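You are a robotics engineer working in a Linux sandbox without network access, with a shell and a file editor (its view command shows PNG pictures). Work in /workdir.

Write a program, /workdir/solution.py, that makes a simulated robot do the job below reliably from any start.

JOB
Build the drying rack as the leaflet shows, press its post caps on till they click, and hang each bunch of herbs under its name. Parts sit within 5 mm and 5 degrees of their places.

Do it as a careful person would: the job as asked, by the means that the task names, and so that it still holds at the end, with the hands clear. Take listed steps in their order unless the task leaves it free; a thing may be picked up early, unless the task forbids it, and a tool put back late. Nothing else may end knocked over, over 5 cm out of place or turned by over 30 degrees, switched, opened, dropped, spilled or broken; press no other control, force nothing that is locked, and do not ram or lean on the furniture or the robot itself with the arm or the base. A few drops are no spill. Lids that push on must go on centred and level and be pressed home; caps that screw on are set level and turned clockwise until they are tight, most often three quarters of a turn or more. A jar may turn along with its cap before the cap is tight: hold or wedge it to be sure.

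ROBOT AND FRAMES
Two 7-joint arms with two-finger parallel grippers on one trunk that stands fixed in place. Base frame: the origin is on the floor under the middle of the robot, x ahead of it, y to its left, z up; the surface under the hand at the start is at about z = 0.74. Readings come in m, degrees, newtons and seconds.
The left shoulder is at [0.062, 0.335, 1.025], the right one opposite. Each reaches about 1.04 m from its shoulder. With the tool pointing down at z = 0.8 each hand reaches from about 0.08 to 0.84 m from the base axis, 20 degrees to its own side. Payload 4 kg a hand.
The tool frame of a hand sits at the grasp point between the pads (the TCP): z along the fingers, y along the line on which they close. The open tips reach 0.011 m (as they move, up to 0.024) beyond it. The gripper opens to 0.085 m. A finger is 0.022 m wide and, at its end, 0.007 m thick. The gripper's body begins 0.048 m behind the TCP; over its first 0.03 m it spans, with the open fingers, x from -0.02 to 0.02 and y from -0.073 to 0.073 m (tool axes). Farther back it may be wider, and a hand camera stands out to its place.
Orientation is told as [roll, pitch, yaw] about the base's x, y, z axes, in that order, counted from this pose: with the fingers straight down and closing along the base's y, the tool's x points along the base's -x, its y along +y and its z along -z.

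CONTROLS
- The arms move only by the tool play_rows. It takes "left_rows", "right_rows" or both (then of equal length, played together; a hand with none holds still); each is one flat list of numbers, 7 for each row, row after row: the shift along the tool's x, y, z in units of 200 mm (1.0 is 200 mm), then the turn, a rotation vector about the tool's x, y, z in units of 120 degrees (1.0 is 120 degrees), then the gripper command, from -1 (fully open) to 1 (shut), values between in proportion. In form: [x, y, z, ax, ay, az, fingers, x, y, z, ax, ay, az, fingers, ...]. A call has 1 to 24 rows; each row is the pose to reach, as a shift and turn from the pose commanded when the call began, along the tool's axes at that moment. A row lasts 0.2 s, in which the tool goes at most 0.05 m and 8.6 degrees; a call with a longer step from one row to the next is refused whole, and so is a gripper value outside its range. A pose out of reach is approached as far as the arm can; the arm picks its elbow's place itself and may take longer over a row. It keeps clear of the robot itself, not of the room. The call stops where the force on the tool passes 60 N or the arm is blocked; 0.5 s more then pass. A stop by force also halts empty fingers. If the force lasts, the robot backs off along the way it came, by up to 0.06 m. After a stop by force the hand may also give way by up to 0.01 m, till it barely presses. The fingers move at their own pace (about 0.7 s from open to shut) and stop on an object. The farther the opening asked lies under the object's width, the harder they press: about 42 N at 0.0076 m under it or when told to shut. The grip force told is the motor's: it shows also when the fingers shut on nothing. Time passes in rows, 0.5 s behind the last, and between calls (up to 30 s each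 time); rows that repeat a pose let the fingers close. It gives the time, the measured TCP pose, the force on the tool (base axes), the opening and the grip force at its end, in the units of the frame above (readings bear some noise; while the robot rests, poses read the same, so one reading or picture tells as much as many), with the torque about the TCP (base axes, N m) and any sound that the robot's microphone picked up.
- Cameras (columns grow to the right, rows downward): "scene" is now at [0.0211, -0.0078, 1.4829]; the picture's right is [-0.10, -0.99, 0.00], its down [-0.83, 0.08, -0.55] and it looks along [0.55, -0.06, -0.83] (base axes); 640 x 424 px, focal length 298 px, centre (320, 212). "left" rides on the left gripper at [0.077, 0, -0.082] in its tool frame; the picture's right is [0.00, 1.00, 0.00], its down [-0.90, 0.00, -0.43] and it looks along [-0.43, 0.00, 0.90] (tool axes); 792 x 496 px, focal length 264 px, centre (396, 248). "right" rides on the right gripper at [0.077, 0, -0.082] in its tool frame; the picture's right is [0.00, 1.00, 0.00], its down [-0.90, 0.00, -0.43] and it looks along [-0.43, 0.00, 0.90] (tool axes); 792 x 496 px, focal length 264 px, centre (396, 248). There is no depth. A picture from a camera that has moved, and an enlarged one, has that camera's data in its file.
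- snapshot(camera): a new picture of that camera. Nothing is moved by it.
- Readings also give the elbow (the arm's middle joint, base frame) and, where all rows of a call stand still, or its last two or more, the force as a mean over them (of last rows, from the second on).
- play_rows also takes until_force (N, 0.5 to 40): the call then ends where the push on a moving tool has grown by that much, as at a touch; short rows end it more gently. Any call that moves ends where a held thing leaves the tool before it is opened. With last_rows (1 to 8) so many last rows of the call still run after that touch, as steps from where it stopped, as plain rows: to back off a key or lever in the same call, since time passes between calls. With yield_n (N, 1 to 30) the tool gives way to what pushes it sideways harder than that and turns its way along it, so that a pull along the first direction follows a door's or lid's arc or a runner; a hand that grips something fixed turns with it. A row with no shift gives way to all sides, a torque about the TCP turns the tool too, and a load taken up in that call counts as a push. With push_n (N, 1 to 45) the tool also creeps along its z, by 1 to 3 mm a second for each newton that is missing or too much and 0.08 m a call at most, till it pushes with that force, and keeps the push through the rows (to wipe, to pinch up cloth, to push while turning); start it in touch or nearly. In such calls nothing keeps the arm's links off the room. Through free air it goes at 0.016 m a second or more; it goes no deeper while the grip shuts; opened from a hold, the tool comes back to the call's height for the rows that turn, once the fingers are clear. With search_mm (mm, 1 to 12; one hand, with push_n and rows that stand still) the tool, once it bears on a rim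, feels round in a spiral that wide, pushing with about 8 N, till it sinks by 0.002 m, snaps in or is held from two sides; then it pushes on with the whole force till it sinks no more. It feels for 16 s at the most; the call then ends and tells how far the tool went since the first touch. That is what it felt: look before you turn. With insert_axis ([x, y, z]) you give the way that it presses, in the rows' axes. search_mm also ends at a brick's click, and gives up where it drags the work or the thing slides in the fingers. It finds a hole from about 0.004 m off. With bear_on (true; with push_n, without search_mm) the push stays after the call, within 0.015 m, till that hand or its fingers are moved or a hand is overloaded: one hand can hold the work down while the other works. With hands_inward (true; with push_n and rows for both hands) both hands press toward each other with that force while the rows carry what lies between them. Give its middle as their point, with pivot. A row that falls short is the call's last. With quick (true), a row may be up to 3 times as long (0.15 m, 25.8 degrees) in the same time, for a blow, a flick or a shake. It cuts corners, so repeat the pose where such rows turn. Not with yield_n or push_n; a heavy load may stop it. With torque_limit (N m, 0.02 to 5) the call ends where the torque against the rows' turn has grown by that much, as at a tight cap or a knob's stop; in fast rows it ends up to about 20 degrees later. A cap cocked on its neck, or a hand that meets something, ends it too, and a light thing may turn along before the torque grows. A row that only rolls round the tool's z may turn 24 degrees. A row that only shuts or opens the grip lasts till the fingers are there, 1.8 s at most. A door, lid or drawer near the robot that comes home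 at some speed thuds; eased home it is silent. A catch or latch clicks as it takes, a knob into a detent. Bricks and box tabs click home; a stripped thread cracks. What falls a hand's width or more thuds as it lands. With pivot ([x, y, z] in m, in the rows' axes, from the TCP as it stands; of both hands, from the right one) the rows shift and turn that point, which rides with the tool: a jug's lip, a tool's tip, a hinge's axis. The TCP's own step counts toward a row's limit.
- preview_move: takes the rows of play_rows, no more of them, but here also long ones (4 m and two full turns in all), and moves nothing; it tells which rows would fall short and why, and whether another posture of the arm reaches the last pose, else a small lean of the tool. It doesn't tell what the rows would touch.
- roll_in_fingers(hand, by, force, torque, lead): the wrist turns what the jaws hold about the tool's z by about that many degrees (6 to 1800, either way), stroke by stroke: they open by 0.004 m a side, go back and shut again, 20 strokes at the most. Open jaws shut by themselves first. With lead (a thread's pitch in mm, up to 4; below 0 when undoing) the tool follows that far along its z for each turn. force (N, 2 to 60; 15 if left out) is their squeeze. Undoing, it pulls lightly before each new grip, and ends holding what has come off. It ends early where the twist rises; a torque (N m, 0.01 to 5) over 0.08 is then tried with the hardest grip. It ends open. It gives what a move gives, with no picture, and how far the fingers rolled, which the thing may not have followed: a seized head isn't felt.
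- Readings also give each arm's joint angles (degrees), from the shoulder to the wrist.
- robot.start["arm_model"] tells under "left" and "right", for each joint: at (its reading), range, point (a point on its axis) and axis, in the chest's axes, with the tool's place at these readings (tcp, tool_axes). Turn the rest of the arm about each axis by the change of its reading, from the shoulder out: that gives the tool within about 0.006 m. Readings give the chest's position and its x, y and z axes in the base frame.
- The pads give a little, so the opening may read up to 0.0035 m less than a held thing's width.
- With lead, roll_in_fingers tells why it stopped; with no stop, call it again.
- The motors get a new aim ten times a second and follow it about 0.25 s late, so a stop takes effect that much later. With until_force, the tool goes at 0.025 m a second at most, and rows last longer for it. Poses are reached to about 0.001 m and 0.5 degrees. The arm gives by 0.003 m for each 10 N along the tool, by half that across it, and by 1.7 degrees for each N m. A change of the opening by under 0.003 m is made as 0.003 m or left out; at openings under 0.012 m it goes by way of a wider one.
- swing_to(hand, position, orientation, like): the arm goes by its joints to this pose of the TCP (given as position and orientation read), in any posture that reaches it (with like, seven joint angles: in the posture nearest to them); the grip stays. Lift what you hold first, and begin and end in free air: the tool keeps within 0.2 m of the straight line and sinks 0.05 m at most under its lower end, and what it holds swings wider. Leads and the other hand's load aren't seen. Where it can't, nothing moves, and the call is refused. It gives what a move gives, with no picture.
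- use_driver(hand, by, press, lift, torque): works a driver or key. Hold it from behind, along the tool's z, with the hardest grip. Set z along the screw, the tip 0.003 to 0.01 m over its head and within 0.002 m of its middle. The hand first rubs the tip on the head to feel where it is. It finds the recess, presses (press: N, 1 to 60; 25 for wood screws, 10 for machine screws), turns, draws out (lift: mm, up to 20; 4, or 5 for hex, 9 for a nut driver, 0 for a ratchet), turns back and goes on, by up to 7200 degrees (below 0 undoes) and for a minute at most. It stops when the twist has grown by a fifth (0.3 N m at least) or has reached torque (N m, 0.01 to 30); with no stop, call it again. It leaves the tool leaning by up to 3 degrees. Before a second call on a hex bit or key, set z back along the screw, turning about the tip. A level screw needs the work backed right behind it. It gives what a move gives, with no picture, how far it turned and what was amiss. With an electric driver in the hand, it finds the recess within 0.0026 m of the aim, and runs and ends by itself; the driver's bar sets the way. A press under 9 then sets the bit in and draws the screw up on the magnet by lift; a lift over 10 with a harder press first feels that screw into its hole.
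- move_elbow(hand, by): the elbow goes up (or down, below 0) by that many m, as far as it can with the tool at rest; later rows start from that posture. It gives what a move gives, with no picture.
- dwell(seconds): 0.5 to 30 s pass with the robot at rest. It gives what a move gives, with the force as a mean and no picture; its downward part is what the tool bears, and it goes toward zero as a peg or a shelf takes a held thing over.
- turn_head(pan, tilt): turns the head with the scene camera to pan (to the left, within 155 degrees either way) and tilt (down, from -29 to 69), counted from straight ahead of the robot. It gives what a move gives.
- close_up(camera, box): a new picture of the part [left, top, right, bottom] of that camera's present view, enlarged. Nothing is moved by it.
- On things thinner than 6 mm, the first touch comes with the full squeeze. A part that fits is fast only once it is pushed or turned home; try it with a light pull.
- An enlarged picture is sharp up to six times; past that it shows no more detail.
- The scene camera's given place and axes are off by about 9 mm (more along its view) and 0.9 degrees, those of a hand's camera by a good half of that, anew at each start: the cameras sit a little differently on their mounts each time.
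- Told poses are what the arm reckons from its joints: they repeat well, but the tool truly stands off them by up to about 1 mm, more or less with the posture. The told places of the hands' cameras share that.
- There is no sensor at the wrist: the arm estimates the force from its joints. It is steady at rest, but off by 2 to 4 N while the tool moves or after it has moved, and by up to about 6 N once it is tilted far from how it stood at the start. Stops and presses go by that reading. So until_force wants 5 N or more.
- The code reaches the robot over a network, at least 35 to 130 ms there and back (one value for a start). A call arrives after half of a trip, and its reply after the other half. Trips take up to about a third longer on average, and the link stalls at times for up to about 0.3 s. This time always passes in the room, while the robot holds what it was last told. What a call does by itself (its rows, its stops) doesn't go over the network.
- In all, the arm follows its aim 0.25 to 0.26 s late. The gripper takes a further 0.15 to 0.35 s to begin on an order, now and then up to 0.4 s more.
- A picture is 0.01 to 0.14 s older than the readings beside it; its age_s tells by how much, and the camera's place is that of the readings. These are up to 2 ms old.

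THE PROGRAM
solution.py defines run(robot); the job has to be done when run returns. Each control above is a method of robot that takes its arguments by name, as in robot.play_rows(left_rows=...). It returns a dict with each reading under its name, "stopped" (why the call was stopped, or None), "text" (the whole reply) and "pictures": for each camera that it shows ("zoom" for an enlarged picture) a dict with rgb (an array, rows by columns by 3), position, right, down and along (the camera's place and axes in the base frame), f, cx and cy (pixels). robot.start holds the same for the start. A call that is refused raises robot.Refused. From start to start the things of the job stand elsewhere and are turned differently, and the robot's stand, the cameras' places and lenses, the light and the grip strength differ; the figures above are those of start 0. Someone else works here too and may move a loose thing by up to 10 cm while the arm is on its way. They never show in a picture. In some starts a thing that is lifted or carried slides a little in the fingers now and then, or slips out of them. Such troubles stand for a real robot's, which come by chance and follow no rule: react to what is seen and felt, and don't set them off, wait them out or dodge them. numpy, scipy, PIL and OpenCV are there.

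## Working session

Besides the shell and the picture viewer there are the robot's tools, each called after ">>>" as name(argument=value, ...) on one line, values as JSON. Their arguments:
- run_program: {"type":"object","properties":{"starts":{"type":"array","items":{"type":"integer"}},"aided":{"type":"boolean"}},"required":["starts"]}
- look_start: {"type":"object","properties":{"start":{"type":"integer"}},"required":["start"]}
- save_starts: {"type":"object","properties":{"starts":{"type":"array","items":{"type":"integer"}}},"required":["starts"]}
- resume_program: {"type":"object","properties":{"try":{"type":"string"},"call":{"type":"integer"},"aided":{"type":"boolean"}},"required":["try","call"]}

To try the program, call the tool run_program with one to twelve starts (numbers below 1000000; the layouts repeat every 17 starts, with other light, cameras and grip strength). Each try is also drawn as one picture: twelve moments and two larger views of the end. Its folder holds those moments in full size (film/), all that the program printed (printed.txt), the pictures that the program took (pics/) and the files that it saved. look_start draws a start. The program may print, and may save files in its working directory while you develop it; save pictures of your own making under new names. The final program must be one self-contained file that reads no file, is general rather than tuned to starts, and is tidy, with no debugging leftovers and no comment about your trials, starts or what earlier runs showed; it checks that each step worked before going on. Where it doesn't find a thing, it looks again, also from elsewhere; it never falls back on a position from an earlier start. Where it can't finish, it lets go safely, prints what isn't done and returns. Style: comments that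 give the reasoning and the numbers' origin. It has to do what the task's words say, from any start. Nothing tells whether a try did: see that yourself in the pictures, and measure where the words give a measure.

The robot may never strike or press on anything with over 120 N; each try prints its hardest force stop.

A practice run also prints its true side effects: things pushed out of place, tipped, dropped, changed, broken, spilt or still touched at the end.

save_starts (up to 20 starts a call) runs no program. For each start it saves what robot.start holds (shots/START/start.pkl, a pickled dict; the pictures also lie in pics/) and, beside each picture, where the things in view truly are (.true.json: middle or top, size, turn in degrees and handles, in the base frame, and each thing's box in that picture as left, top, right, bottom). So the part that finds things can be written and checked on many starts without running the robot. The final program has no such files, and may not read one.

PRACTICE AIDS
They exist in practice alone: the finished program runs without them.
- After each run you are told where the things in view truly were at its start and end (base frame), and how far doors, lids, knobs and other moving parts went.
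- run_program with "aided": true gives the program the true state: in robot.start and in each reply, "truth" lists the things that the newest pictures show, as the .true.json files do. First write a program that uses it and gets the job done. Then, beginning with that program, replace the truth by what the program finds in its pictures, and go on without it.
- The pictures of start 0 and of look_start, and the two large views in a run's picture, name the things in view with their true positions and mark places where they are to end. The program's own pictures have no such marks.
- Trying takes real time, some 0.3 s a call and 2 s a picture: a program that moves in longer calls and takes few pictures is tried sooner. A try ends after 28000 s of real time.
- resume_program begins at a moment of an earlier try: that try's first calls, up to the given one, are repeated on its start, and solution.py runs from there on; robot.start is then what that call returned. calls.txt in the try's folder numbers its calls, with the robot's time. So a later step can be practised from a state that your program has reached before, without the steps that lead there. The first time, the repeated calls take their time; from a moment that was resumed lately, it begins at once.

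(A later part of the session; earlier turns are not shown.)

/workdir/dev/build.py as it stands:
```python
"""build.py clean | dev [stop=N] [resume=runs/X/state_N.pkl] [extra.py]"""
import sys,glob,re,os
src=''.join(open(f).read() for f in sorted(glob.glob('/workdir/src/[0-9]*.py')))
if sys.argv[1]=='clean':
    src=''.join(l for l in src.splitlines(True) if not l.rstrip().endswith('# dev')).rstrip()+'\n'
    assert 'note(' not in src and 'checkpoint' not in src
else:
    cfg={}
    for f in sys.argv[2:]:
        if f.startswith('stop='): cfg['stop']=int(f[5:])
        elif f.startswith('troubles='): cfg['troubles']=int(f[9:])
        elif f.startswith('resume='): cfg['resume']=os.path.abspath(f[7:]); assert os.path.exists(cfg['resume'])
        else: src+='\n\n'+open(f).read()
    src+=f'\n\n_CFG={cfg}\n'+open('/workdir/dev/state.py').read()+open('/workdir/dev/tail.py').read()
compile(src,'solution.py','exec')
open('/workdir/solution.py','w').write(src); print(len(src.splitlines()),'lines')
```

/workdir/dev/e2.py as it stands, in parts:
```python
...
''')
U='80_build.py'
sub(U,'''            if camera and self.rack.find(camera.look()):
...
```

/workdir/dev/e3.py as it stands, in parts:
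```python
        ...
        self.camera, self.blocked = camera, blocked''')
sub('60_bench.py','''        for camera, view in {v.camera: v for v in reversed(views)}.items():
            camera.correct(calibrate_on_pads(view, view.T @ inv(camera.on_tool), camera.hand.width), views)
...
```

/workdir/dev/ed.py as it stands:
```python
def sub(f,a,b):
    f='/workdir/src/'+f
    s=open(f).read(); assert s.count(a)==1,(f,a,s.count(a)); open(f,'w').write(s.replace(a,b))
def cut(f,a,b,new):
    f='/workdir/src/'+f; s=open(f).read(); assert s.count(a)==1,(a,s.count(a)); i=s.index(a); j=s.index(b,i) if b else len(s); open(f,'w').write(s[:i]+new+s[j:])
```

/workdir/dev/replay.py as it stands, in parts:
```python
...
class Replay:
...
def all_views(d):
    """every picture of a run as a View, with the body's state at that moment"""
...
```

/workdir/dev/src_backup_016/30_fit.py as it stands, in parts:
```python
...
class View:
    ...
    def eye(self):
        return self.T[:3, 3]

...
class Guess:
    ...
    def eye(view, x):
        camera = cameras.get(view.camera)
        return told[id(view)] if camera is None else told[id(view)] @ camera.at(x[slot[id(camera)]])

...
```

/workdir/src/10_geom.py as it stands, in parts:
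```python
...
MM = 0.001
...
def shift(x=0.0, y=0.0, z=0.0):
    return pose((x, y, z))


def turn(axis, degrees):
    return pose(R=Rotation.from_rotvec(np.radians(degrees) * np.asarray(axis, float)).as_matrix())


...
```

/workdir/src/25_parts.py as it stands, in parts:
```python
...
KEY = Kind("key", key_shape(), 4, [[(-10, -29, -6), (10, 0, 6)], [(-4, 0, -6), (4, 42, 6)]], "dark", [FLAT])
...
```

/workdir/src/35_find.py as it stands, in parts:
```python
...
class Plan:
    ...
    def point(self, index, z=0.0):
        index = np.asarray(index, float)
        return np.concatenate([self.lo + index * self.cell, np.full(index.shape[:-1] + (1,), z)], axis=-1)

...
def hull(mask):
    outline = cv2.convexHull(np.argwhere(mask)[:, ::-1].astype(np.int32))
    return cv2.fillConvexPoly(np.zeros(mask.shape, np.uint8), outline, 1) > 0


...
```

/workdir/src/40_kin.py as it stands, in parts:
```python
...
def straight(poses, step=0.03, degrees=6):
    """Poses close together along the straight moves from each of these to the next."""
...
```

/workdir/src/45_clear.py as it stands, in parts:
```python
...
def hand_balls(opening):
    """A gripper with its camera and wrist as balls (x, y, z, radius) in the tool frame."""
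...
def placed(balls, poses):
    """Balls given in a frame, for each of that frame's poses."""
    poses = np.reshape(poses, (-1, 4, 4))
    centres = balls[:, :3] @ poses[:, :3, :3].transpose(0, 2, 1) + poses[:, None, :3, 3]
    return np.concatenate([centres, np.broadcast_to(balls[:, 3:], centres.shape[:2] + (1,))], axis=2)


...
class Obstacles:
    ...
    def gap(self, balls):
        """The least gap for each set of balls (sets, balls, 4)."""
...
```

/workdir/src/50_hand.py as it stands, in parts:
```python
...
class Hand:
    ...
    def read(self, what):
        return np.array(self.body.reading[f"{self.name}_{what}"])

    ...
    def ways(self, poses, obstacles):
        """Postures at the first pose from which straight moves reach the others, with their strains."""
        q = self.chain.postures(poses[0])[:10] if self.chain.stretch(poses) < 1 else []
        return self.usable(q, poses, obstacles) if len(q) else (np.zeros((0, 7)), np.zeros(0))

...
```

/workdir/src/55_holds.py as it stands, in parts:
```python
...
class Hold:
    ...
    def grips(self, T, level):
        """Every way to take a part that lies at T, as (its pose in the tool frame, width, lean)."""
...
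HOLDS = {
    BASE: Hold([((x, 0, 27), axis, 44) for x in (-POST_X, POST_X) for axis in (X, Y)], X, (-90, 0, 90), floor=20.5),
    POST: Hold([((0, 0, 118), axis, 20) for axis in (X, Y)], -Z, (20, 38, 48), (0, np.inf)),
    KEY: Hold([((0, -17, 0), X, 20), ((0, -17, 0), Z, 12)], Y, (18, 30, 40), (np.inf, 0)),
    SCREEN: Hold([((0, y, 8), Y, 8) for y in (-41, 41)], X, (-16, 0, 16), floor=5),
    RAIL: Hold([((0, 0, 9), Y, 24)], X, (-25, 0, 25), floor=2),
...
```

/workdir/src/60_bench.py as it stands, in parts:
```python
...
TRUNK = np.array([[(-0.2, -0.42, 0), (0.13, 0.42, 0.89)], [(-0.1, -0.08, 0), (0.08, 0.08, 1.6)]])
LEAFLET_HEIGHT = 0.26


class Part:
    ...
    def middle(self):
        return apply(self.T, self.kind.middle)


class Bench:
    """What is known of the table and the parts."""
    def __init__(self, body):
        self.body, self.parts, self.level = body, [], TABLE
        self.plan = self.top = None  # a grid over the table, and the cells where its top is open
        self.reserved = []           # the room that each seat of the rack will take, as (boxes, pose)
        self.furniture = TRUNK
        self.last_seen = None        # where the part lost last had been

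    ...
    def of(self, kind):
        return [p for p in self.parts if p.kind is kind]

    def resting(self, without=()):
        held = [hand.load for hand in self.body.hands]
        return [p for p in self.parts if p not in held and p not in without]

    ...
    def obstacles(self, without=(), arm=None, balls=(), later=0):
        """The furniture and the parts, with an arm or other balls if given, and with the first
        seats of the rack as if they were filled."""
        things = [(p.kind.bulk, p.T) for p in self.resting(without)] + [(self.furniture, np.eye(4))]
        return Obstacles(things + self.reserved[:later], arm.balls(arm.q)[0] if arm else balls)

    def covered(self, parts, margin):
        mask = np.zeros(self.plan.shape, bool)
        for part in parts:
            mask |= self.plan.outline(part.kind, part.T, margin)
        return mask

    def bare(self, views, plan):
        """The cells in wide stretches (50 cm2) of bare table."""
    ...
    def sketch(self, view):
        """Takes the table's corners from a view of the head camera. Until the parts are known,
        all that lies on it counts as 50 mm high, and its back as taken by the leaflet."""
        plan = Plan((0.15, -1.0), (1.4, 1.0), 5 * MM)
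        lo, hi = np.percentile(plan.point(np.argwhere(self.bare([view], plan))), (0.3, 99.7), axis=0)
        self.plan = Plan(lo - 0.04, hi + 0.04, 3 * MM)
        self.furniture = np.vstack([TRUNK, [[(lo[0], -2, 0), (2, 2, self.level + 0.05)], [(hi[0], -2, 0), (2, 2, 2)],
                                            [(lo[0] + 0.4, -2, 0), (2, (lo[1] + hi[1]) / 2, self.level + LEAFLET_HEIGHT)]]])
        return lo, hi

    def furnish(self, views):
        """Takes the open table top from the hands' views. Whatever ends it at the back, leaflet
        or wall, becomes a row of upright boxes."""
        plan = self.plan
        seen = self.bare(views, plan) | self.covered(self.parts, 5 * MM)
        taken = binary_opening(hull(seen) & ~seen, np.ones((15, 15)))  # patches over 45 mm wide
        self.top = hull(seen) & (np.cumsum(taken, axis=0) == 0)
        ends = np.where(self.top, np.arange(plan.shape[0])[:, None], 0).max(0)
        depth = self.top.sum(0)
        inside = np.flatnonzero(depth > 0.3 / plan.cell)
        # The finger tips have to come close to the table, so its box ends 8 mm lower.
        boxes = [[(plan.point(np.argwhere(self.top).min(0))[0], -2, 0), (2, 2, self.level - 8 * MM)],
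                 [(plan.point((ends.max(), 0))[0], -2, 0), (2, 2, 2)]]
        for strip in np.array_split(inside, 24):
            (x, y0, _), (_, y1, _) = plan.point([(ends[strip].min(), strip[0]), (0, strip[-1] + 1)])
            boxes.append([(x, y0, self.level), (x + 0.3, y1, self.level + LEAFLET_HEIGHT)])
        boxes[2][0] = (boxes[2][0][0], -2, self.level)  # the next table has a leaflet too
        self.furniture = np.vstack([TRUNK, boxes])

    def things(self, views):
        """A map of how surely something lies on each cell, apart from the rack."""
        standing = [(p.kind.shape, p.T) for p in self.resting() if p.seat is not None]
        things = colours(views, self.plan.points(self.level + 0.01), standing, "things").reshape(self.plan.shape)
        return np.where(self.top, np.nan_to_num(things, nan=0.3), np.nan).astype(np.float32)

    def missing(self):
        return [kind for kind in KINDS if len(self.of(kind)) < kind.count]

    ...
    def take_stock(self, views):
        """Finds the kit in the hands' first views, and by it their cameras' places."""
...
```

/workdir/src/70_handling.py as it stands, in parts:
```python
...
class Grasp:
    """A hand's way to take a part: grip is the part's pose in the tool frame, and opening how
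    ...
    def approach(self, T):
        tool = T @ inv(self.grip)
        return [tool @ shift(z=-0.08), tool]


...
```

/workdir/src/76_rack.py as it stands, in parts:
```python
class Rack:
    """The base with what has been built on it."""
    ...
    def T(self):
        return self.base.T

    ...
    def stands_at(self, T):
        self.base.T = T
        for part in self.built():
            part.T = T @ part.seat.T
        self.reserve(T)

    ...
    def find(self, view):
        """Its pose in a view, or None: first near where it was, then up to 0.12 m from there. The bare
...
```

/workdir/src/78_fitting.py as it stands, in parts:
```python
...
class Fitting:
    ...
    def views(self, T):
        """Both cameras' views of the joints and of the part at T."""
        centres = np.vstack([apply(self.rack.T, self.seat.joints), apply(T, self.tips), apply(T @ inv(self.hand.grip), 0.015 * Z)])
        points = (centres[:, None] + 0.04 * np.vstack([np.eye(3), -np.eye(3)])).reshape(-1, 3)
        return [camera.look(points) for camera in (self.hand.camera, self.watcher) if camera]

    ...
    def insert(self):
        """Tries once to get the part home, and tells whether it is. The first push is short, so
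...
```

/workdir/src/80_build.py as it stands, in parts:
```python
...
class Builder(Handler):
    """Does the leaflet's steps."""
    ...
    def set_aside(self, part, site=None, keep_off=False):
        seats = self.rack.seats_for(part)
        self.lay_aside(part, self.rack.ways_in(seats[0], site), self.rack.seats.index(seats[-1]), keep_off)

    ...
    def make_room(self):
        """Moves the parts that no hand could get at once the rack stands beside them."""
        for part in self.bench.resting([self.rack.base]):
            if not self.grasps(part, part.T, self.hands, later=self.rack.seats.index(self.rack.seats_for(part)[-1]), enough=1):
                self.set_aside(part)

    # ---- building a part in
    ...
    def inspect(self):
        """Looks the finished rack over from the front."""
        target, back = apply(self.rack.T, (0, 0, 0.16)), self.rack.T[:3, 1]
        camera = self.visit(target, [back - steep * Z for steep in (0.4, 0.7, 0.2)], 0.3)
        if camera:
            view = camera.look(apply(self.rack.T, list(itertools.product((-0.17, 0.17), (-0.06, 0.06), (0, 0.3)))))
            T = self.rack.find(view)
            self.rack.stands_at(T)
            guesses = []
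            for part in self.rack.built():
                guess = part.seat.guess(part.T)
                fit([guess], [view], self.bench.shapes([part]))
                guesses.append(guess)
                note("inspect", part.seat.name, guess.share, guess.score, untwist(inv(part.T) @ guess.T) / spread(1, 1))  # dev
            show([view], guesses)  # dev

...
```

```bash
cd /workdir && python3 - <<'E'
import json,glob,numpy as np
f=sorted(glob.glob('/workdir/runs/018_start2/pics/*.png'))
def ray(file,u,v):
    c=json.load(open(file[:-4]+'.json')); d=np.array(c['along'])+(u-c['cx'])/c['f']*np.array(c['right'])+(v-c['cy'])/c['f']*np.array(c['down']); return np.array(c['position']),d
def hit(file,u,v,p,n):
    o,d=ray(file,u,v); return o+d*((p-o)@n)/(d@n)
Z=np.array([0,0,1.]);P=np.array([0,0,.74])
a=hit(f[7],565,120,P,Z); print(a)
q=hit(f[7],628,0,a,np.array([0,1.,0])); print(q-a,np.degrees(np.arctan2(q[0]-a[0],q[2]-a[2])))
print(hit(f[3],402*640/792,116*424/496,a,np.array([0,1.,0])),hit(f[3],402*640/792,216*424/496,P,Z))
E
ls shots/0/pics; python3 - <<'E'
import cv2,numpy as np
ims=[cv2.resize(cv2.imread(f'/workdir/shots/{s}/pics/000_scene.png'),None,fx=0.62,fy=0.62,interpolation=cv2.INTER_AREA) for s in range(16)]
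cv2.imwrite('/workdir/pics/m.png',np.vstack([np.hstack(ims[i:i+4]) for i in range(0,16,4)]))
E
```

```text
[ 0.78577581 -0.00625152  0.74      ]
[0.08513581 0.         0.11453775] 36.62338838739785
[ 0.35664233 -0.00625152  1.31630955] [ 0.79668348 -0.01895825  0.74      ]
000_left.json
000_left.png
000_left.true.json
000_right.json
000_right.png
000_right.true.json
000_scene.json
000_scene.png
000_scene.true.json
```

View /workdir/pics/m.png

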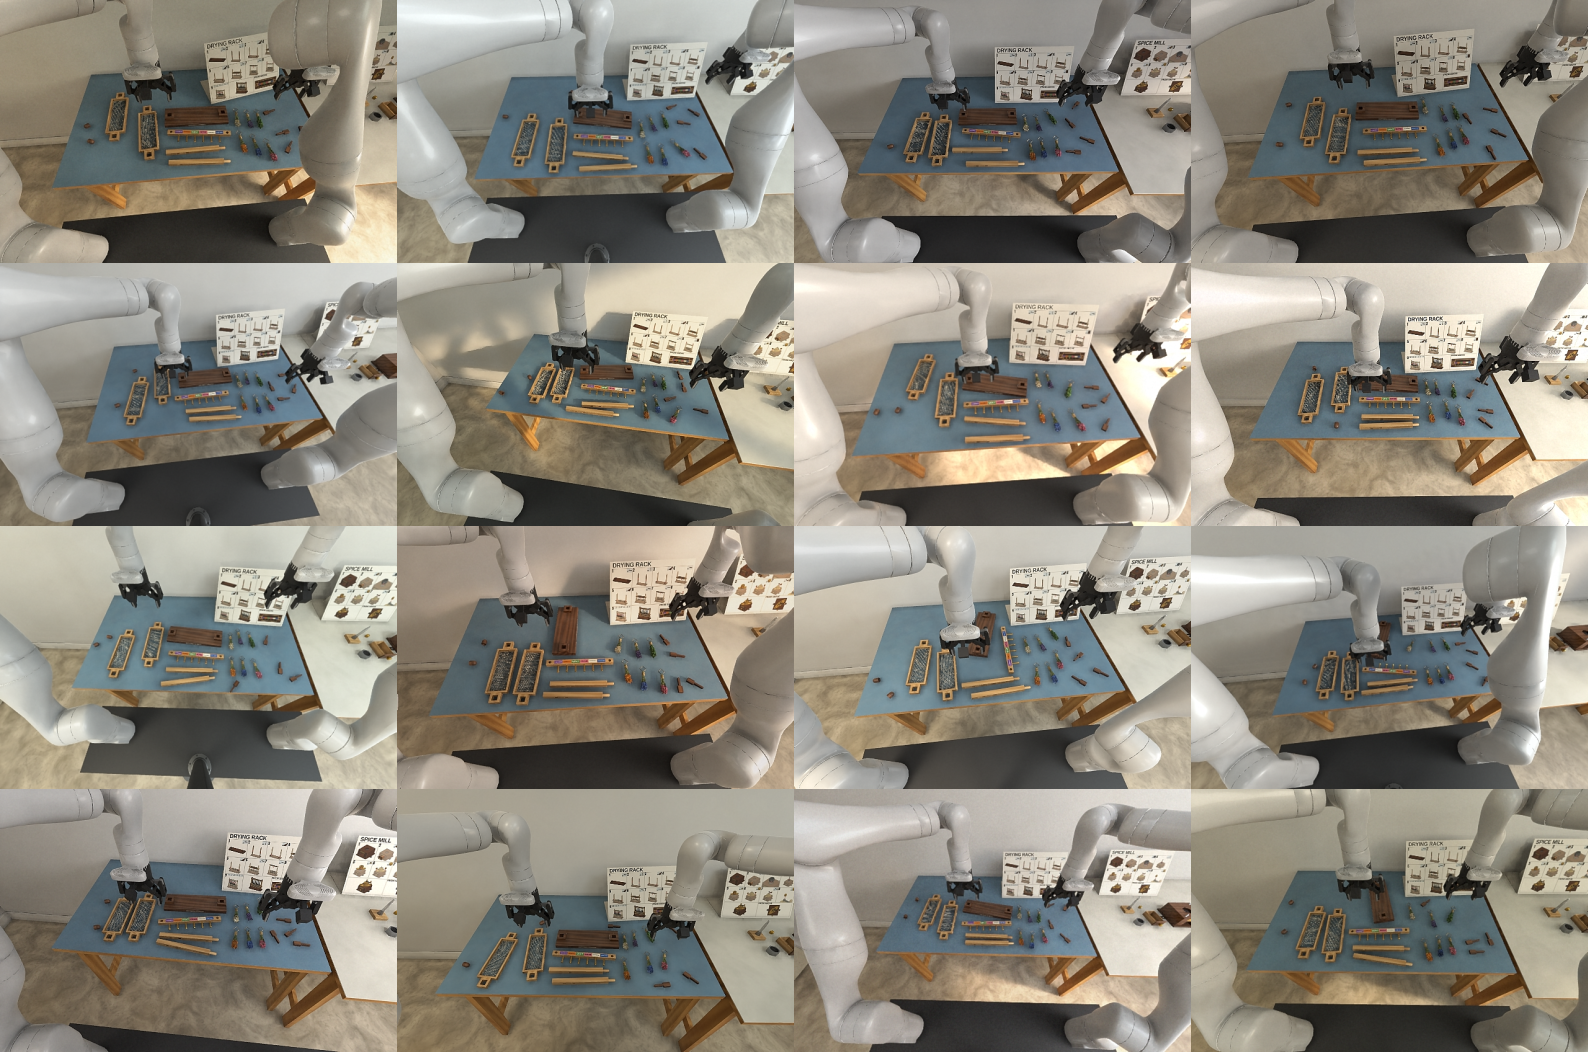

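```bash
cd /workdir/dev && grep -n "furniture" ../src/*.py | cut -c1-140; python3 - <<'E'
from ed import sub, cut
sub('60_bench.py','LEAFLET_HEIGHT = 0.26\n','')
sub('60_bench.py','        self.furniture = TRUNK\n','        self.furniture = []          # as (boxes, pose) too\n')
sub('60_bench.py','''self.resting(without)] + [(self.furniture, np.eye(4))]''','''self.resting(without)] + [(TRUNK, np.eye(4))] + self.furniture''')
cut('60_bench.py','        self.furniture = np.vstack([TRUNK, [[(lo[0], -2, 0)','        return lo, hi','''        self.furniture = [(np.array([[(lo[0], -2, 0), (2, 2, self.level + 0.05)], [(hi[0], -2, 0), (2, 2, 2)],
                                     [(lo[0] + 0.4, -2, 0), (2, (lo[1] + hi[1]) / 2, self.level + 0.26)]]), np.eye(4))]
''')
cut('60_bench.py','        """Takes the open table top from the hands','    def things(self','''        """Takes the open table top from the hands' views. What ends it short of the wall is the
        leaflet, which becomes a row of boxes. It is 0.31 m tall and leans back by over 30 degrees."""
        plan = self.plan
        seen = self.bare(views, plan) | self.covered(self.parts, 5 * MM)
        taken = binary_opening(hull(seen) & ~seen, np.ones((15, 15)))  # patches over 45 mm wide
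        self.top = hull(seen) & (np.cumsum(taken, axis=0) == 0)
        ends = np.where(self.top, np.arange(plan.shape[0])[:, None], 0).max(0)
        front, wall = plan.point(np.argwhere(self.top).min(0))[0], plan.point((ends.max(), 0))[0]
        # The finger tips have to come close to the table, so its box ends 8 mm lower.
        self.furniture = [(np.array([[(front, -2, 0), (2, 2, self.level - 8 * MM)], [(wall, -2, 0), (2, 2, 2)]]), np.eye(4))]
        for i, strip in enumerate(np.array_split(np.flatnonzero(self.top.sum(0) > 0.3 / plan.cell), 48)):
            (x, y0, _), (_, y1, _) = plan.point([(ends[strip].min(), strip[0]), (0, strip[-1] + 1)])
            if x < wall - 0.03:  # the first reaches on over the next table, which has a leaflet too
                box = [(0, y0 if i else -2, 0), (0.2, y1, 0.33)]
                self.furniture.append((np.array([box]), shift(x, 0, self.level) @ turn(Y, 28)))

''')
sub('80_build.py','''enough=1):
                self.set_aside(part)''','''enough=1):
                with suppress(NoWay):  # there may be a way once other parts are gone
                    self.set_aside(part)''')
E
cat > t_key.py <<'E'
exec(open('/workdir/dev/replay.py').read())
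exec(open('/workdir/dev/state.py').read())
d='/workdir/runs/018_start2'
body,V=all_views(d); B=Builder(Replay(d)); B.body=body; B.hands=body.hands; b=B.bench=Bench(body); B.rack=Rack(b)
_n=note; note=lambda *a:None
b.sketch(V[0]); b.take_stock(V[1:5]); b.furnish(V[1:5]); print([k.name for k in b.missing()])
print([(T[0,3].round(3),bx[0,0,1].round(3)) for bx,T in b.furniture[1:]])
key=min(b.of(KEY),key=lambda p:np.linalg.norm(p.middle[:2]-(0.752,-0.463)))
hold=HOLDS[KEY]
obs=b.obstacles([key])
for grip,width,lean in hold.grips(key.T,b.level):
    g=Grasp(None,grip,width,width+0.012,0)
    print(int(lean),round(obs.gap(placed(hand_balls(g.opening),straight(g.approach(key.T),0.01))).min()/MM,1), len(B.hands[1].ways(g.approach(key.T),obs)[0]),end=' | ')
E
cat load.py; python3 t_key.py
```

```text
../src/60_bench.py:30:        self.furniture = TRUNK
../src/60_bench.py:51:        """The furniture and the parts, with an arm or other balls if given, and with the first
../src/60_bench.py:53:        things = [(p.kind.bulk, p.T) for p in self.resting(without)] + [(self.furniture, np.eye(4))]
../src/60_bench.py:77:        self.furniture = np.vstack([TRUNK, [[(lo[0], -2, 0), (2, 2, self.level + 0.05)], [(hi[0], -2, 0), (2, 2, 2)],
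../src/60_bench.py:98:        self.furniture = np.vstack([TRUNK, boxes])
import pickle,sys,glob,time,json
for f in sorted(glob.glob('/workdir/src/[1-9]*.py')): exec(compile(open(f).read(),f,'exec'))
sys.path.insert(0,'/workdir/dev'); from mont import mont
np.set_printoptions(suppress=True,precision=2,linewidth=170)
R0=np.diag([-1.,1,-1])
def toolof(r,h): return pose(r[h+'_position'],Rotation.from_euler('xyz',r[h+'_orientation'],degrees=True).as_matrix()@R0)
def overlay(v,items,scale=1):
    im=np.clip(255*(v.smooth[:,:,::-1]/255)**0.8,0,255).astype(np.uint8).copy()
    if scale!=1: im=cv2.resize(im,None,fx=scale,fy=scale,interpolation=cv2.INTER_CUBIC)
    for s,T in items:
        e=Edges(v,s,T,1.5*MM,[o for o in items if o[1] is not T])
        if not len(e.uv): continue
        p,w=e.nearest(0*e.step,0.35*MM)
        for uv,ww in zip(e.uv,w): cv2.circle(im,tuple(int(round(((c+.5)*scale-.5)*16)) for c in uv),16,(0,255,0) if ww>.25 else (0,0,255),-1,cv2.LINE_AA,4)
    return im
exec(open('/workdir/dev/state.py').read())
['screen', 'rail', 'post', 'bunch']
[(np.float64(0.7), np.float64(-2.0)), (np.float64(0.7), np.float64(-0.55)), (np.float64(0.7), np.float64(-0.529)), (np.float64(0.952), np.float64(-0.508)), (np.float64(0.898), np.float64(-0.487)), (np.float64(0.847), np.float64(-0.466)), (np.float64(0.802), np.float64(-0.445)), (np.float64(0.802), np.float64(-0.424)), (np.float64(0.799), np.float64(-0.403)), (np.float64(0.799), np.float64(-0.382)), (np.float64(0.799), np.float64(-0.361)), (np.float64(0.799), np.float64(-0.34)), (np.float64(0.799), np.float64(-0.319)), (np.float64(0.799), np.float64(-0.301)), (np.float64(0.799), np.float64(-0.283)), (np.float64(0.799), np.float64(-0.265)), (np.float64(0.799), np.float64(-0.247)), (np.float64(0.799), np.float64(-0.229)),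 (np.float64(0.799), np.float64(-0.211)), (np.float64(0.799), np.float64(-0.193)), (np.float64(0.799), np.float64(-0.175)), (np.float64(0.799), np.float64(-0.157)), (np.float64(0.799), np.float64(-0.139)), (np.float64(0.799), np.float64(-0.121)), (np.float64(0.799), np.float64(-0.103)), (np.float64(0.799), np.float64(-0.085)), (np.float64(0.973), np.float64(0.125)), (np.float64(0.994), np.float64(0.518)), (np.float64(0.994), np.float64(0.536)), (np.float64(0.994), np.float64(0.554)), (np.float64(0.994), np.float64(0.572))]
-45 -52.0 0 | -37 -52.0 0 | -30 -52.0 0 | -22 -52.0 0 | -15 -50.0 0 | -7 -47.0 0 | 0 -36.0 0 | 7 -33.0 10 | 15 -25.2 10 | 22 -24.0 10 | 30 -19.9 10 | 37 -5.5 10 | 45 -3.8 10 | -45 -3.8 10 | -37 -3.8 10 | -30 -4.5 10 | -22 -9.2 10 | -15 -19.9 10 | -7 -22.0 10 | 0 -36.0 0 | 7 -47.0 0 | 15 -50.0 0 | 22 -52.0 0 | 30 -52.0 0 | 37 -52.0 0 | 45 -52.0 0 | 
```

```bash
cd /workdir/dev && head -8 ../runs/018_start2/notes.txt | cut -c1-160; sed -i 's/^_n=note; note=lambda \*a:None$//' t_key.py; python3 t_key.py | head -8 | cut -c1-200; cat ../src/35_find.py | sed -n '/^def reconcile/,$p'
```

```text
[0 0s] CHECKPOINT 0
[2 1s] rows right 2 to [-41.86  31.48 -84.13  88.74  31.32  88.02 137.53] strain 0.45 0.26
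[4 3s] swing left 2 [ -3.8  30.5 -36.5  82.6  18.5  72.9 145.6] to [-44.06  22.83 -70.64  89.5   21.63  83.08 152.18] 0.33
[7 6s] rows right 2 to [-12.07  12.56 -32.85  97.42  19.33  49.43 -28.44] strain 0.06 0.02
[10 14s] rows left 2 to [-12.53  10.87 -27.01  98.66  14.05  47.87 -20.27] strain 0.04 0.01
[13 22s] pads 1.0 [ 3.9   4.08 -9.74]
[13 22s] pads 0.57 [-7.85 -1.79 10.85]
[13 22s] rough right [ 1.37  2.7  13.06  0.19  0.4   0.35]
pads 0.26 92 [-1.28 -5.1  13.63]
pads 0.21 92 [-3.21  3.65 13.51]
rough right [ -5.12   3.43 -13.65   0.26   0.83   0.51]
rough left [  7.22   6.97 -13.3    1.09  -1.04  -0.07]
camera right [ -5.52   3.6  -13.57   0.33   0.91   0.18] [0.47 0.49 0.46]
camera left [  6.81   6.66 -13.43   0.94  -1.12  -0.54] [0.47 0.49 0.46]
screen [0.47 0.36 0.25]
base [0.71 0.43 0.4 ]
def reconcile(views, points):
    """For each hand's camera, the turn about its TCP that makes the views agree best on where
    among these points things lie. It is rough, but unlike edges it has no false rests."""
    cameras = list(dict.fromkeys(v.camera for v in views))
    seen = np.array([v.shows(points, 10) for v in views])
    blurred = [cv2.GaussianBlur(v.things, (0, 0), 2.5) for v in views]

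    def turns(x):
        return {c: inv(c.on_tool) @ twist(np.r_[0, 0, 0, r]) @ c.on_tool for c, r in zip(cameras, x.reshape(-1, 3))}

    def mismatch(x):
        maps = np.array([v.at(b, v.project(points, v.T @ turns(x)[v.camera])[0]) for v, b in zip(views, blurred)])
        return (maps - (maps * seen).sum(0) / np.maximum(seen.sum(0), 1))[seen]

    x, step = np.zeros(3 * len(cameras)), np.radians(0.2)
    for _ in range(8):
        J = np.array([mismatch(x + e) - mismatch(x - e) for e in step * np.eye(len(x))]).T / (2 * step)
        x -= np.linalg.lstsq(J, mismatch(x), rcond=None)[0]
    return turns(x)


def calibrate_on_pads(camera, views):
    """The shift of a hand's camera that lays the open pads where it sees them. Its place is told to
    about 3 mm across its view and 6 mm along it."""
    views = [copy.copy(view) for view in views if view.camera is camera]
    for view in views:
        view.T, view.blocked = camera.on_tool, unblocked
    shape, origin = pad_shape(camera.hand.width), np.eye(4)
    shifts = itertools.product((-5, 0, 5), (-5, 0, 5), (-14, -7, 0, 7, 14))
    tries = [Guess(shape, pose(camera.on_tool[:3, :3] @ s * MM), spread(2.5, 0), origin) for s in shifts]
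    for pads in tries:
        fit([pads], views)
    pads = Guess(shape, max(tries, key=lambda guess: guess.score).T, spread(1, 0), origin)
    fit([pads], views)
    note("pads", pads.share, pads.shown, pads.T[:3, 3] / MM)  # dev
    return inv(camera.on_tool) @ inv(pads.T) @ camera.on_tool

Traceback (most recent call last):
  File "/workdir/dev/t_key.py", line 6, in <module>
    b.sketch(V[0]); b.take_stock(V[1:5]); b.furnish(V[1:5]); print([k.name for k in b.missing()])
                    ~~~~~~~~~~~~^^^^^^^^
  File "/workdir/src/60_bench.py", line 148, in take_stock
    self.search(views)
    ~~~~~~~~~~~^^^^^^^
  File "/workdir/src/60_bench.py", line 112, in search
    for T in spot(kind, rests, views, self.plan, things, self.level, self.shapes(), kind.count - len(self.of(kind))):
             ~~~~^^^^^^^^^^^^^^^^^^^^^^^^^^^^^^^^^^^^^^^^^^^^^^^^^^^^^^^^^^^^^^^^^^^^^^^^^^^^^^^^^^^^^^^^^^^^^^^^^^^
  File "/workdir/src/35_find.py", line 184, in spot
    note(kind.name, np.array(sorted((f[0] for f in found), reverse=True)))  # dev
    ~~~~^^^^^^^^^^^^^^^^^^^^^^^^^^^^^^^^^^^^^^^^^^^^^^^^^^^^^^^^^^^^^^^^^^
  File "<string>", line 3, in note
BrokenPipeError: [Errno 32] Broken pipe
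Exception ignored on flushing sys.stdout:
BrokenPipeError: [Errno 32] Broken pipe
```

```bash
cd /workdir/dev && sed -i 's/^b.sketch(V\[0\]);/body.reading=Replay(d).start; b.sketch(V[0]);/' t_key.py; python3 t_key.py | cut -c1-1200 | sed 's/np.float64//g'
```

```text
pads 0.96 96 [-4.27  3.92  9.53]
pads 0.92 120 [  8.2   -1.46 -12.28]
rough right [ 0.93  2.36 14.52  0.15  0.45  0.33]
rough left [ -3.33   0.48 -10.53   0.11  -0.33  -0.14]
camera right [ 0.87  2.01 14.41  0.1   0.48  0.23] [0.78 0.65 0.78]
camera left [ -3.11   0.52 -10.63   0.17  -0.4   -0.1 ] [0.78 0.65 0.78]
screen [0.74 0.66]
base [0.9  0.44 0.05]
rail [0.86 0.86 0.19]
post [0.79 0.79 0.37 0.3 ]
bunch [0.82 0.8  0.79 0.79 0.79 0.79 0.04 0.03]
key [0.93 0.91 0.86 0.86 0.19 0.13]
cap [0.95 0.92 0.37 0.32]
camera right [ 0.97  1.71 14.32  0.07  0.47  0.21] [0.78 0.65 0.78 0.86 0.85 0.76]
camera left [ -3.36   0.38 -10.55   0.15  -0.37  -0.11] [0.78 0.65 0.78 0.86 0.85 0.76]
[]
[((0.898), (-2.0)), ((0.856), (-0.472)), ((0.79), (-0.445)), ((0.784), (-0.418)), ((0.784), (-0.391)), ((0.784), (-0.364)), ((0.784), (-0.337)), ((0.784), (-0.31)), ((0.784), (-0.283)), ((0.784), (-0.256)), ((0.784), (-0.229)), ((0.784), (-0.202)), ((0.787), (-0.175)), ((0.787), (-0.148)), ((0.787), (-0.124)), ((0.787), (-0.1)), ((0.787), (-0.076)), ((0.787), (-0.052)), ((0.787), (-0.028)), ((0.787), (-0.004)), ((0.805), (0.02)), ((0.847), (0.044)), ((0.892), (0.068)), ((1.015), (0.092)), ((1.012), (0.116)), ((1.012), (0.14)), ((1.009), (0.164)), ((1.009), (0.188)), ((1.009), (0.212)), ((1.006), np.floa
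-45 -11.3 0 | -37 11.3 0 | -30 11.2 0 | -22 11.1 0 | -15 10.8 0 | -7 10.4 0 | 0 9.9 0 | 7 10.4 10 | 15 10.8 10 | 22 11.1 10 | 30 11.2 10 | 37 11.3 10 | 45 11.3 10 | -45 2.3 10 | -37 11.3 10 | -30 11.2 10 | -22 11.1 10 | -15 10.8 10 | -7 10.4 10 | 0 9.9 0 | 7 10.4 0 | 15 10.8 0 | 22 11.1 0 | 30 11.2 0 | 37 11.3 0 | 45 11.3 0 | 
```

```bash
cd /workdir && python3 - <<'E'
import sys; sys.path.insert(0,'dev')
from ed import sub
sub('80_build.py','''            T = self.rack.find(view)
            self.rack.stands_at(T)
''','''            T = self.rack.find(view)
            if T is not None:
                self.rack.stands_at(T)
''')
E
python3 dev/build.py dev troubles=8 && python3 dev/names.py
```

```text
2510 lines
undefined set()
unused ['_get', '_none', '_io', '_os', 'persistent_id', 'persistent_load', '_js']
unknown self attrs set()
unread attrs {'wood'}
```

>>> run_program(starts=[1,2,3,4])

```text
start 1: the program ran to its end; ended at 1061 s after 593 calls; force stops 0; side effects: rack chamomile is still touched; picture: runs/019_start1/film.png
truly, at the start (base frame, m): rack base middle [0.574, -0.055, 0.757], turned -98.0 degrees; rack post middle [0.28, -0.065, 0.75], turned 92.0 degrees; drying screen middle [0.418, 0.188, 0.748], turned 0.0 degrees; wooden key middle [0.343, -0.523, 0.746], turned -57.0 degrees; wooden key middle [0.601, -0.583, 0.746], turned -46.0 degrees; rack post middle [0.339, -0.03, 0.75], turned 83.0 degrees; drying screen middle [0.453, 0.351, 0.748], turned -3.0 degrees; wooden key middle [0.527, -0.503, 0.746], turned 166.0 degrees; wooden key middle [0.647, -0.469, 0.746], turned -157.0 degrees; lavender bunch middle [0.532, -0.322, 0.752], turned -84.0 degrees; marigold bunch middle [0.354, -0.268, 0.752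], turned -88.0 degrees; mint bunch middle [0.552, -0.396, 0.752], turned -87.0 degrees; rose bunch middle [0.374, -0.429, 0.752], turned -57.0 degrees; chamomile bunch middle [0.495, -0.258, 0.752], turned -93.0 degrees; cornflower bunch middle [0.34, -0.337, 0.752], turned -92.0 degrees; peg rail middle [0.424, -0.048, 0.749], turned -94.0 degrees
truly, at the end (base frame, m): rack base middle [0.575, -0.055, 0.757], turned -98.0 degrees; rack post middle [0.556, -0.189, 0.879], turned 82.0 degrees; drying screen middle [0.575, -0.055, 0.81], turned -98.0 degrees; wooden key middle [0.589, 0.08, 0.838], turned -98.0 degrees; wooden key middle [0.552, -0.188, 0.796], turned -98.0 degrees; rack post middle [0.594, 0.079, 0.879], turned -98.0 degrees; drying screen middle [0.575, -0.055, 0.852], turned -98.0 degrees; wooden key middle [0.589, 0.079, 0.796], turned -98.0 degrees; wooden key middle [0.552, -0.188, 0.838], turned -98.0 degrees; lavender bunch middle [0.562, 0.046, 0.94], turned -98.0 degrees; marigold bunch middle [0.557, 0.007, 0.94], turned -98.0 degrees; mint bunch middle [0.55, -0.031, 0.94], turned -98.0 degrees; rose bunch middle [0.545, -0.07, 0.94], turned -97.0 degrees; chamomile bunch middle [0.494, -0.289, 0.802], turned -64.0 degrees; cornflower bunch middle [0.34, -0.337, 0.752], turned -92.0 degrees; peg rail middle [0.556, -0.052, 0.994], turned -98.0 degrees
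real 1402 cpu 156 calls 593 {'t': 1060.5, 'pics': 218, 'base': 0, 'troubles': 9}

start 2: the program ran to its end; ended at 840 s after 424 calls; force stops 0; side effects: none; picture: runs/019_start2/film.png
truly, at the start (base frame, m): rack base middle [0.672, 0.048, 0.757], turned -90.0 degrees; rack post middle [0.382, 0.009, 0.75], turned 90.0 degrees; drying screen middle [0.532, 0.289, 0.748], turned 2.0 degrees; wooden key middle [0.752, -0.463, 0.746], turned 46.0 degrees; wooden key middle [0.623, -0.397, 0.746], turned -63.0 degrees; rack post middle [0.456, 0.082, 0.75], turned 90.0 degrees; drying screen middle [0.55, 0.408, 0.748], turned -1.0 degrees; wooden key middle [0.512, -0.456, 0.746], turned -27.0 degrees; wooden key middle [0.444, -0.369, 0.746], turned -5.0 degrees; lavender bunch middle [0.624, -0.222, 0.752], turned -86.0 degrees; marigold bunch middle [0.458, -0.167, 0.752], turned -87.0 degrees; mint bunch middle [0.67, -0.298, 0.752], turned -69.0 degrees; rose bunch middle [0.476, -0.297, 0.752], turned -95.0 degrees; chamomile bunch middle [0.625, -0.156, 0.752], turned -91.0 degrees; cornflower bunch middle [0.469, -0.224, 0.752], turned -88.0 degrees; peg rail middle [0.54, 0.031, 0.749], turned -96.0 degrees
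truly, at the end (base frame, m): rack base middle [0.638, 0.022, 0.757], turned -91.0 degrees; rack post middle [0.636, -0.113, 0.879], turned 89.0 degrees; drying screen middle [0.639, 0.022, 0.852], turned -91.0 degrees; wooden key middle [0.632, -0.112, 0.838], turned -91.0 degrees; wooden key middle [0.632, -0.113, 0.796], turned -91.0 degrees; rack post middle [0.639, 0.157, 0.879], turned 90.0 degrees; drying screen middle [0.639, 0.022, 0.81], turned -91.0 degrees; wooden key middle [0.635, 0.157, 0.796], turned -91.0 degrees; wooden key middle [0.635, 0.158, 0.838], turned -90.0 degrees; lavender bunch middle [0.624, -0.222, 0.752], turned -86.0 degrees; marigold bunch middle [0.458, -0.167, 0.752], turned -87.0 degrees; mint bunch middle [0.67, -0.298, 0.752], turned -69.0 degrees; rose bunch middle [0.476, -0.297, 0.752], turned -95.0 degrees; chamomile bunch middle [0.532, -0.374, 0.752], turned 119.0 degrees; cornflower bunch middle [0.469, -0.224, 0.752], turned -88.0 degrees; peg rail middle [0.619, 0.022, 0.994], turned -91.0 degrees
real 1314 cpu 315 calls 424 {'t': 839.7, 'pics': 152, 'base': 0, 'troubles': 9}

start 3: the program ran to its end; ended at 1397 s after 779 calls; force stops 0; side effects: none; picture: runs/019_start3/film.png
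truly, at the start (base frame, m): rack base middle [0.664, -0.047, 0.757], turned -93.0 degrees; rack post middle [0.371, -0.065, 0.75], turned 90.0 degrees; drying screen middle [0.537, 0.189, 0.748], turned -3.0 degrees; wooden key middle [0.585, -0.451, 0.746], turned 104.0 degrees; wooden key middle [0.486, -0.57, 0.746], turned 142.0 degrees; rack post middle [0.421, -0.037, 0.75], turned 89.0 degrees; drying screen middle [0.629, 0.324, 0.748], turned 1.0 degrees; wooden key middle [0.636, -0.586, 0.746], turned -19.0 degrees; wooden key middle [0.387, -0.496, 0.746], turned 96.0 degrees; lavender bunch middle [0.628, -0.331, 0.752], turned -88.0 degrees; marigold bunch middle [0.444, -0.268, 0.752], turned -85.0 degrees; mint bunch middle [0.641, -0.397, 0.752], turned -88.0 degrees; rose bunch middle [0.492, -0.395, 0.752], turned -85.0 degrees; chamomile bunch middle [0.689, -0.244, 0.752], turned -91.0 degrees; cornflower bunch middle [0.473, -0.336, 0.752], turned -89.0 degrees; peg rail middle [0.517, -0.076, 0.749], turned -91.0 degrees
truly, at the end (base frame, m): rack base middle [0.622, -0.046, 0.757], turned -94.0 degrees; rack post middle [0.613, -0.181, 0.879], turned 87.0 degrees; drying screen middle [0.623, -0.046, 0.852], turned -94.0 degrees; wooden key middle [0.609, -0.18, 0.838], turned -94.0 degrees; wooden key middle [0.626, 0.089, 0.796], turned -94.0 degrees; rack post middle [0.63, 0.089, 0.879], turned 86.0 degrees; drying screen middle [0.623, -0.045, 0.81], turned -94.0 degrees; wooden key middle [0.625, 0.089, 0.838], turned -94.0 degrees; wooden key middle [0.609, -0.18, 0.796], turned -93.0 degrees; lavender bunch middle [0.602, 0.053, 0.94], turned -94.0 degrees; marigold bunch middle [0.599, 0.014, 0.94], turned -94.0 degrees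; mint bunch middle [0.596, -0.025, 0.94], turned -93.0 degrees; rose bunch middle [0.594, -0.064, 0.94], turned -93.0 degrees; chamomile bunch middle [0.591, -0.102, 0.94], turned -93.0 degrees; cornflower bunch middle [0.588, -0.141, 0.94], turned -92.0 degrees; peg rail middle [0.603, -0.044, 0.994], turned -94.0 degrees
The rack is built and the herbs are hung.
real 1995 cpu 328 calls 779 {'t': 1397.0, 'pics': 282, 'base': 0, 'troubles': 1}

start 4: the program ran to its end; ended at 1393 s after 760 calls; force stops 0; side effects: none; picture: runs/019_start4/film.png
truly, at the start (base frame, m): rack base middle [0.625, -0.115, 0.757], turned -88.0 degrees; rack post middle [0.349, -0.135, 0.75], turned 87.0 degrees; drying screen middle [0.621, 0.145, 0.748], turned 3.0 degrees; wooden key middle [0.427, -0.54, 0.746], turned 179.0 degrees; wooden key middle [0.522, -0.498, 0.746], turned -87.0 degrees; rack post middle [0.4, -0.12, 0.75], turned 89.0 degrees; drying screen middle [0.514, 0.28, 0.748], turned -6.0 degrees; wooden key middle [0.49, -0.632, 0.746], turned -123.0 degrees; wooden key middle [0.599, -0.613, 0.746], turned -173.0 degrees; lavender bunch middle [0.6, -0.371, 0.752], turned -97.0 degrees; marigold bunch middle [0.438, -0.303, 0.752], turned -90.0 degrees; mint bunch middle [0.583, -0.439, 0.752], turned -86.0 degrees; rose bunch middle [0.416, -0.441, 0.752], turned -83.0 degrees; chamomile bunch middle [0.587, -0.314, 0.752], turned -88.0 degrees; cornflower bunch middle [0.41, -0.376, 0.752], turned -95.0 degrees; peg rail middle [0.476, -0.083, 0.749], turned -88.0 degrees
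truly, at the end (base frame, m): rack base middle [0.593, -0.097, 0.757], turned -87.0 degrees; rack post middle [0.599, -0.232, 0.879], turned 93.0 degrees; drying screen middle [0.593, -0.097, 0.81], turned 92.0 degrees; wooden key middle [0.582, 0.037, 0.796], turned -88.0 degrees; wooden key middle [0.595, -0.232, 0.838], turned -88.0 degrees; rack post middle [0.587, 0.038, 0.879], turned 93.0 degrees; drying screen middle [0.593, -0.098, 0.852], turned 92.0 degrees; wooden key middle [0.582, 0.037, 0.838], turned -88.0 degrees; wooden key middle [0.595, -0.233, 0.796], turned -88.0 degrees; lavender bunch middle [0.563, -0.001, 0.94], turned -87.0 degrees; marigold bunch middle [0.564, -0.04, 0.94], turned -87.0 degrees; mint bunch middle [0.567, -0.079, 0.94], turned -87.0 degrees; rose bunch middle [0.567, -0.118, 0.94], turned -86.0 degrees; chamomile bunch middle [0.571, -0.157, 0.94], turned -88.0 degrees; cornflower bunch middle [0.573, -0.196, 0.94], turned -88.0 degrees; peg rail middle [0.574, -0.098, 0.994], turned -87.0 degrees
The rack is built and the herbs are hung.
real 1990 cpu 415 calls 760 {'t': 1392.7, 'pics': 268, 'base': 0}
```

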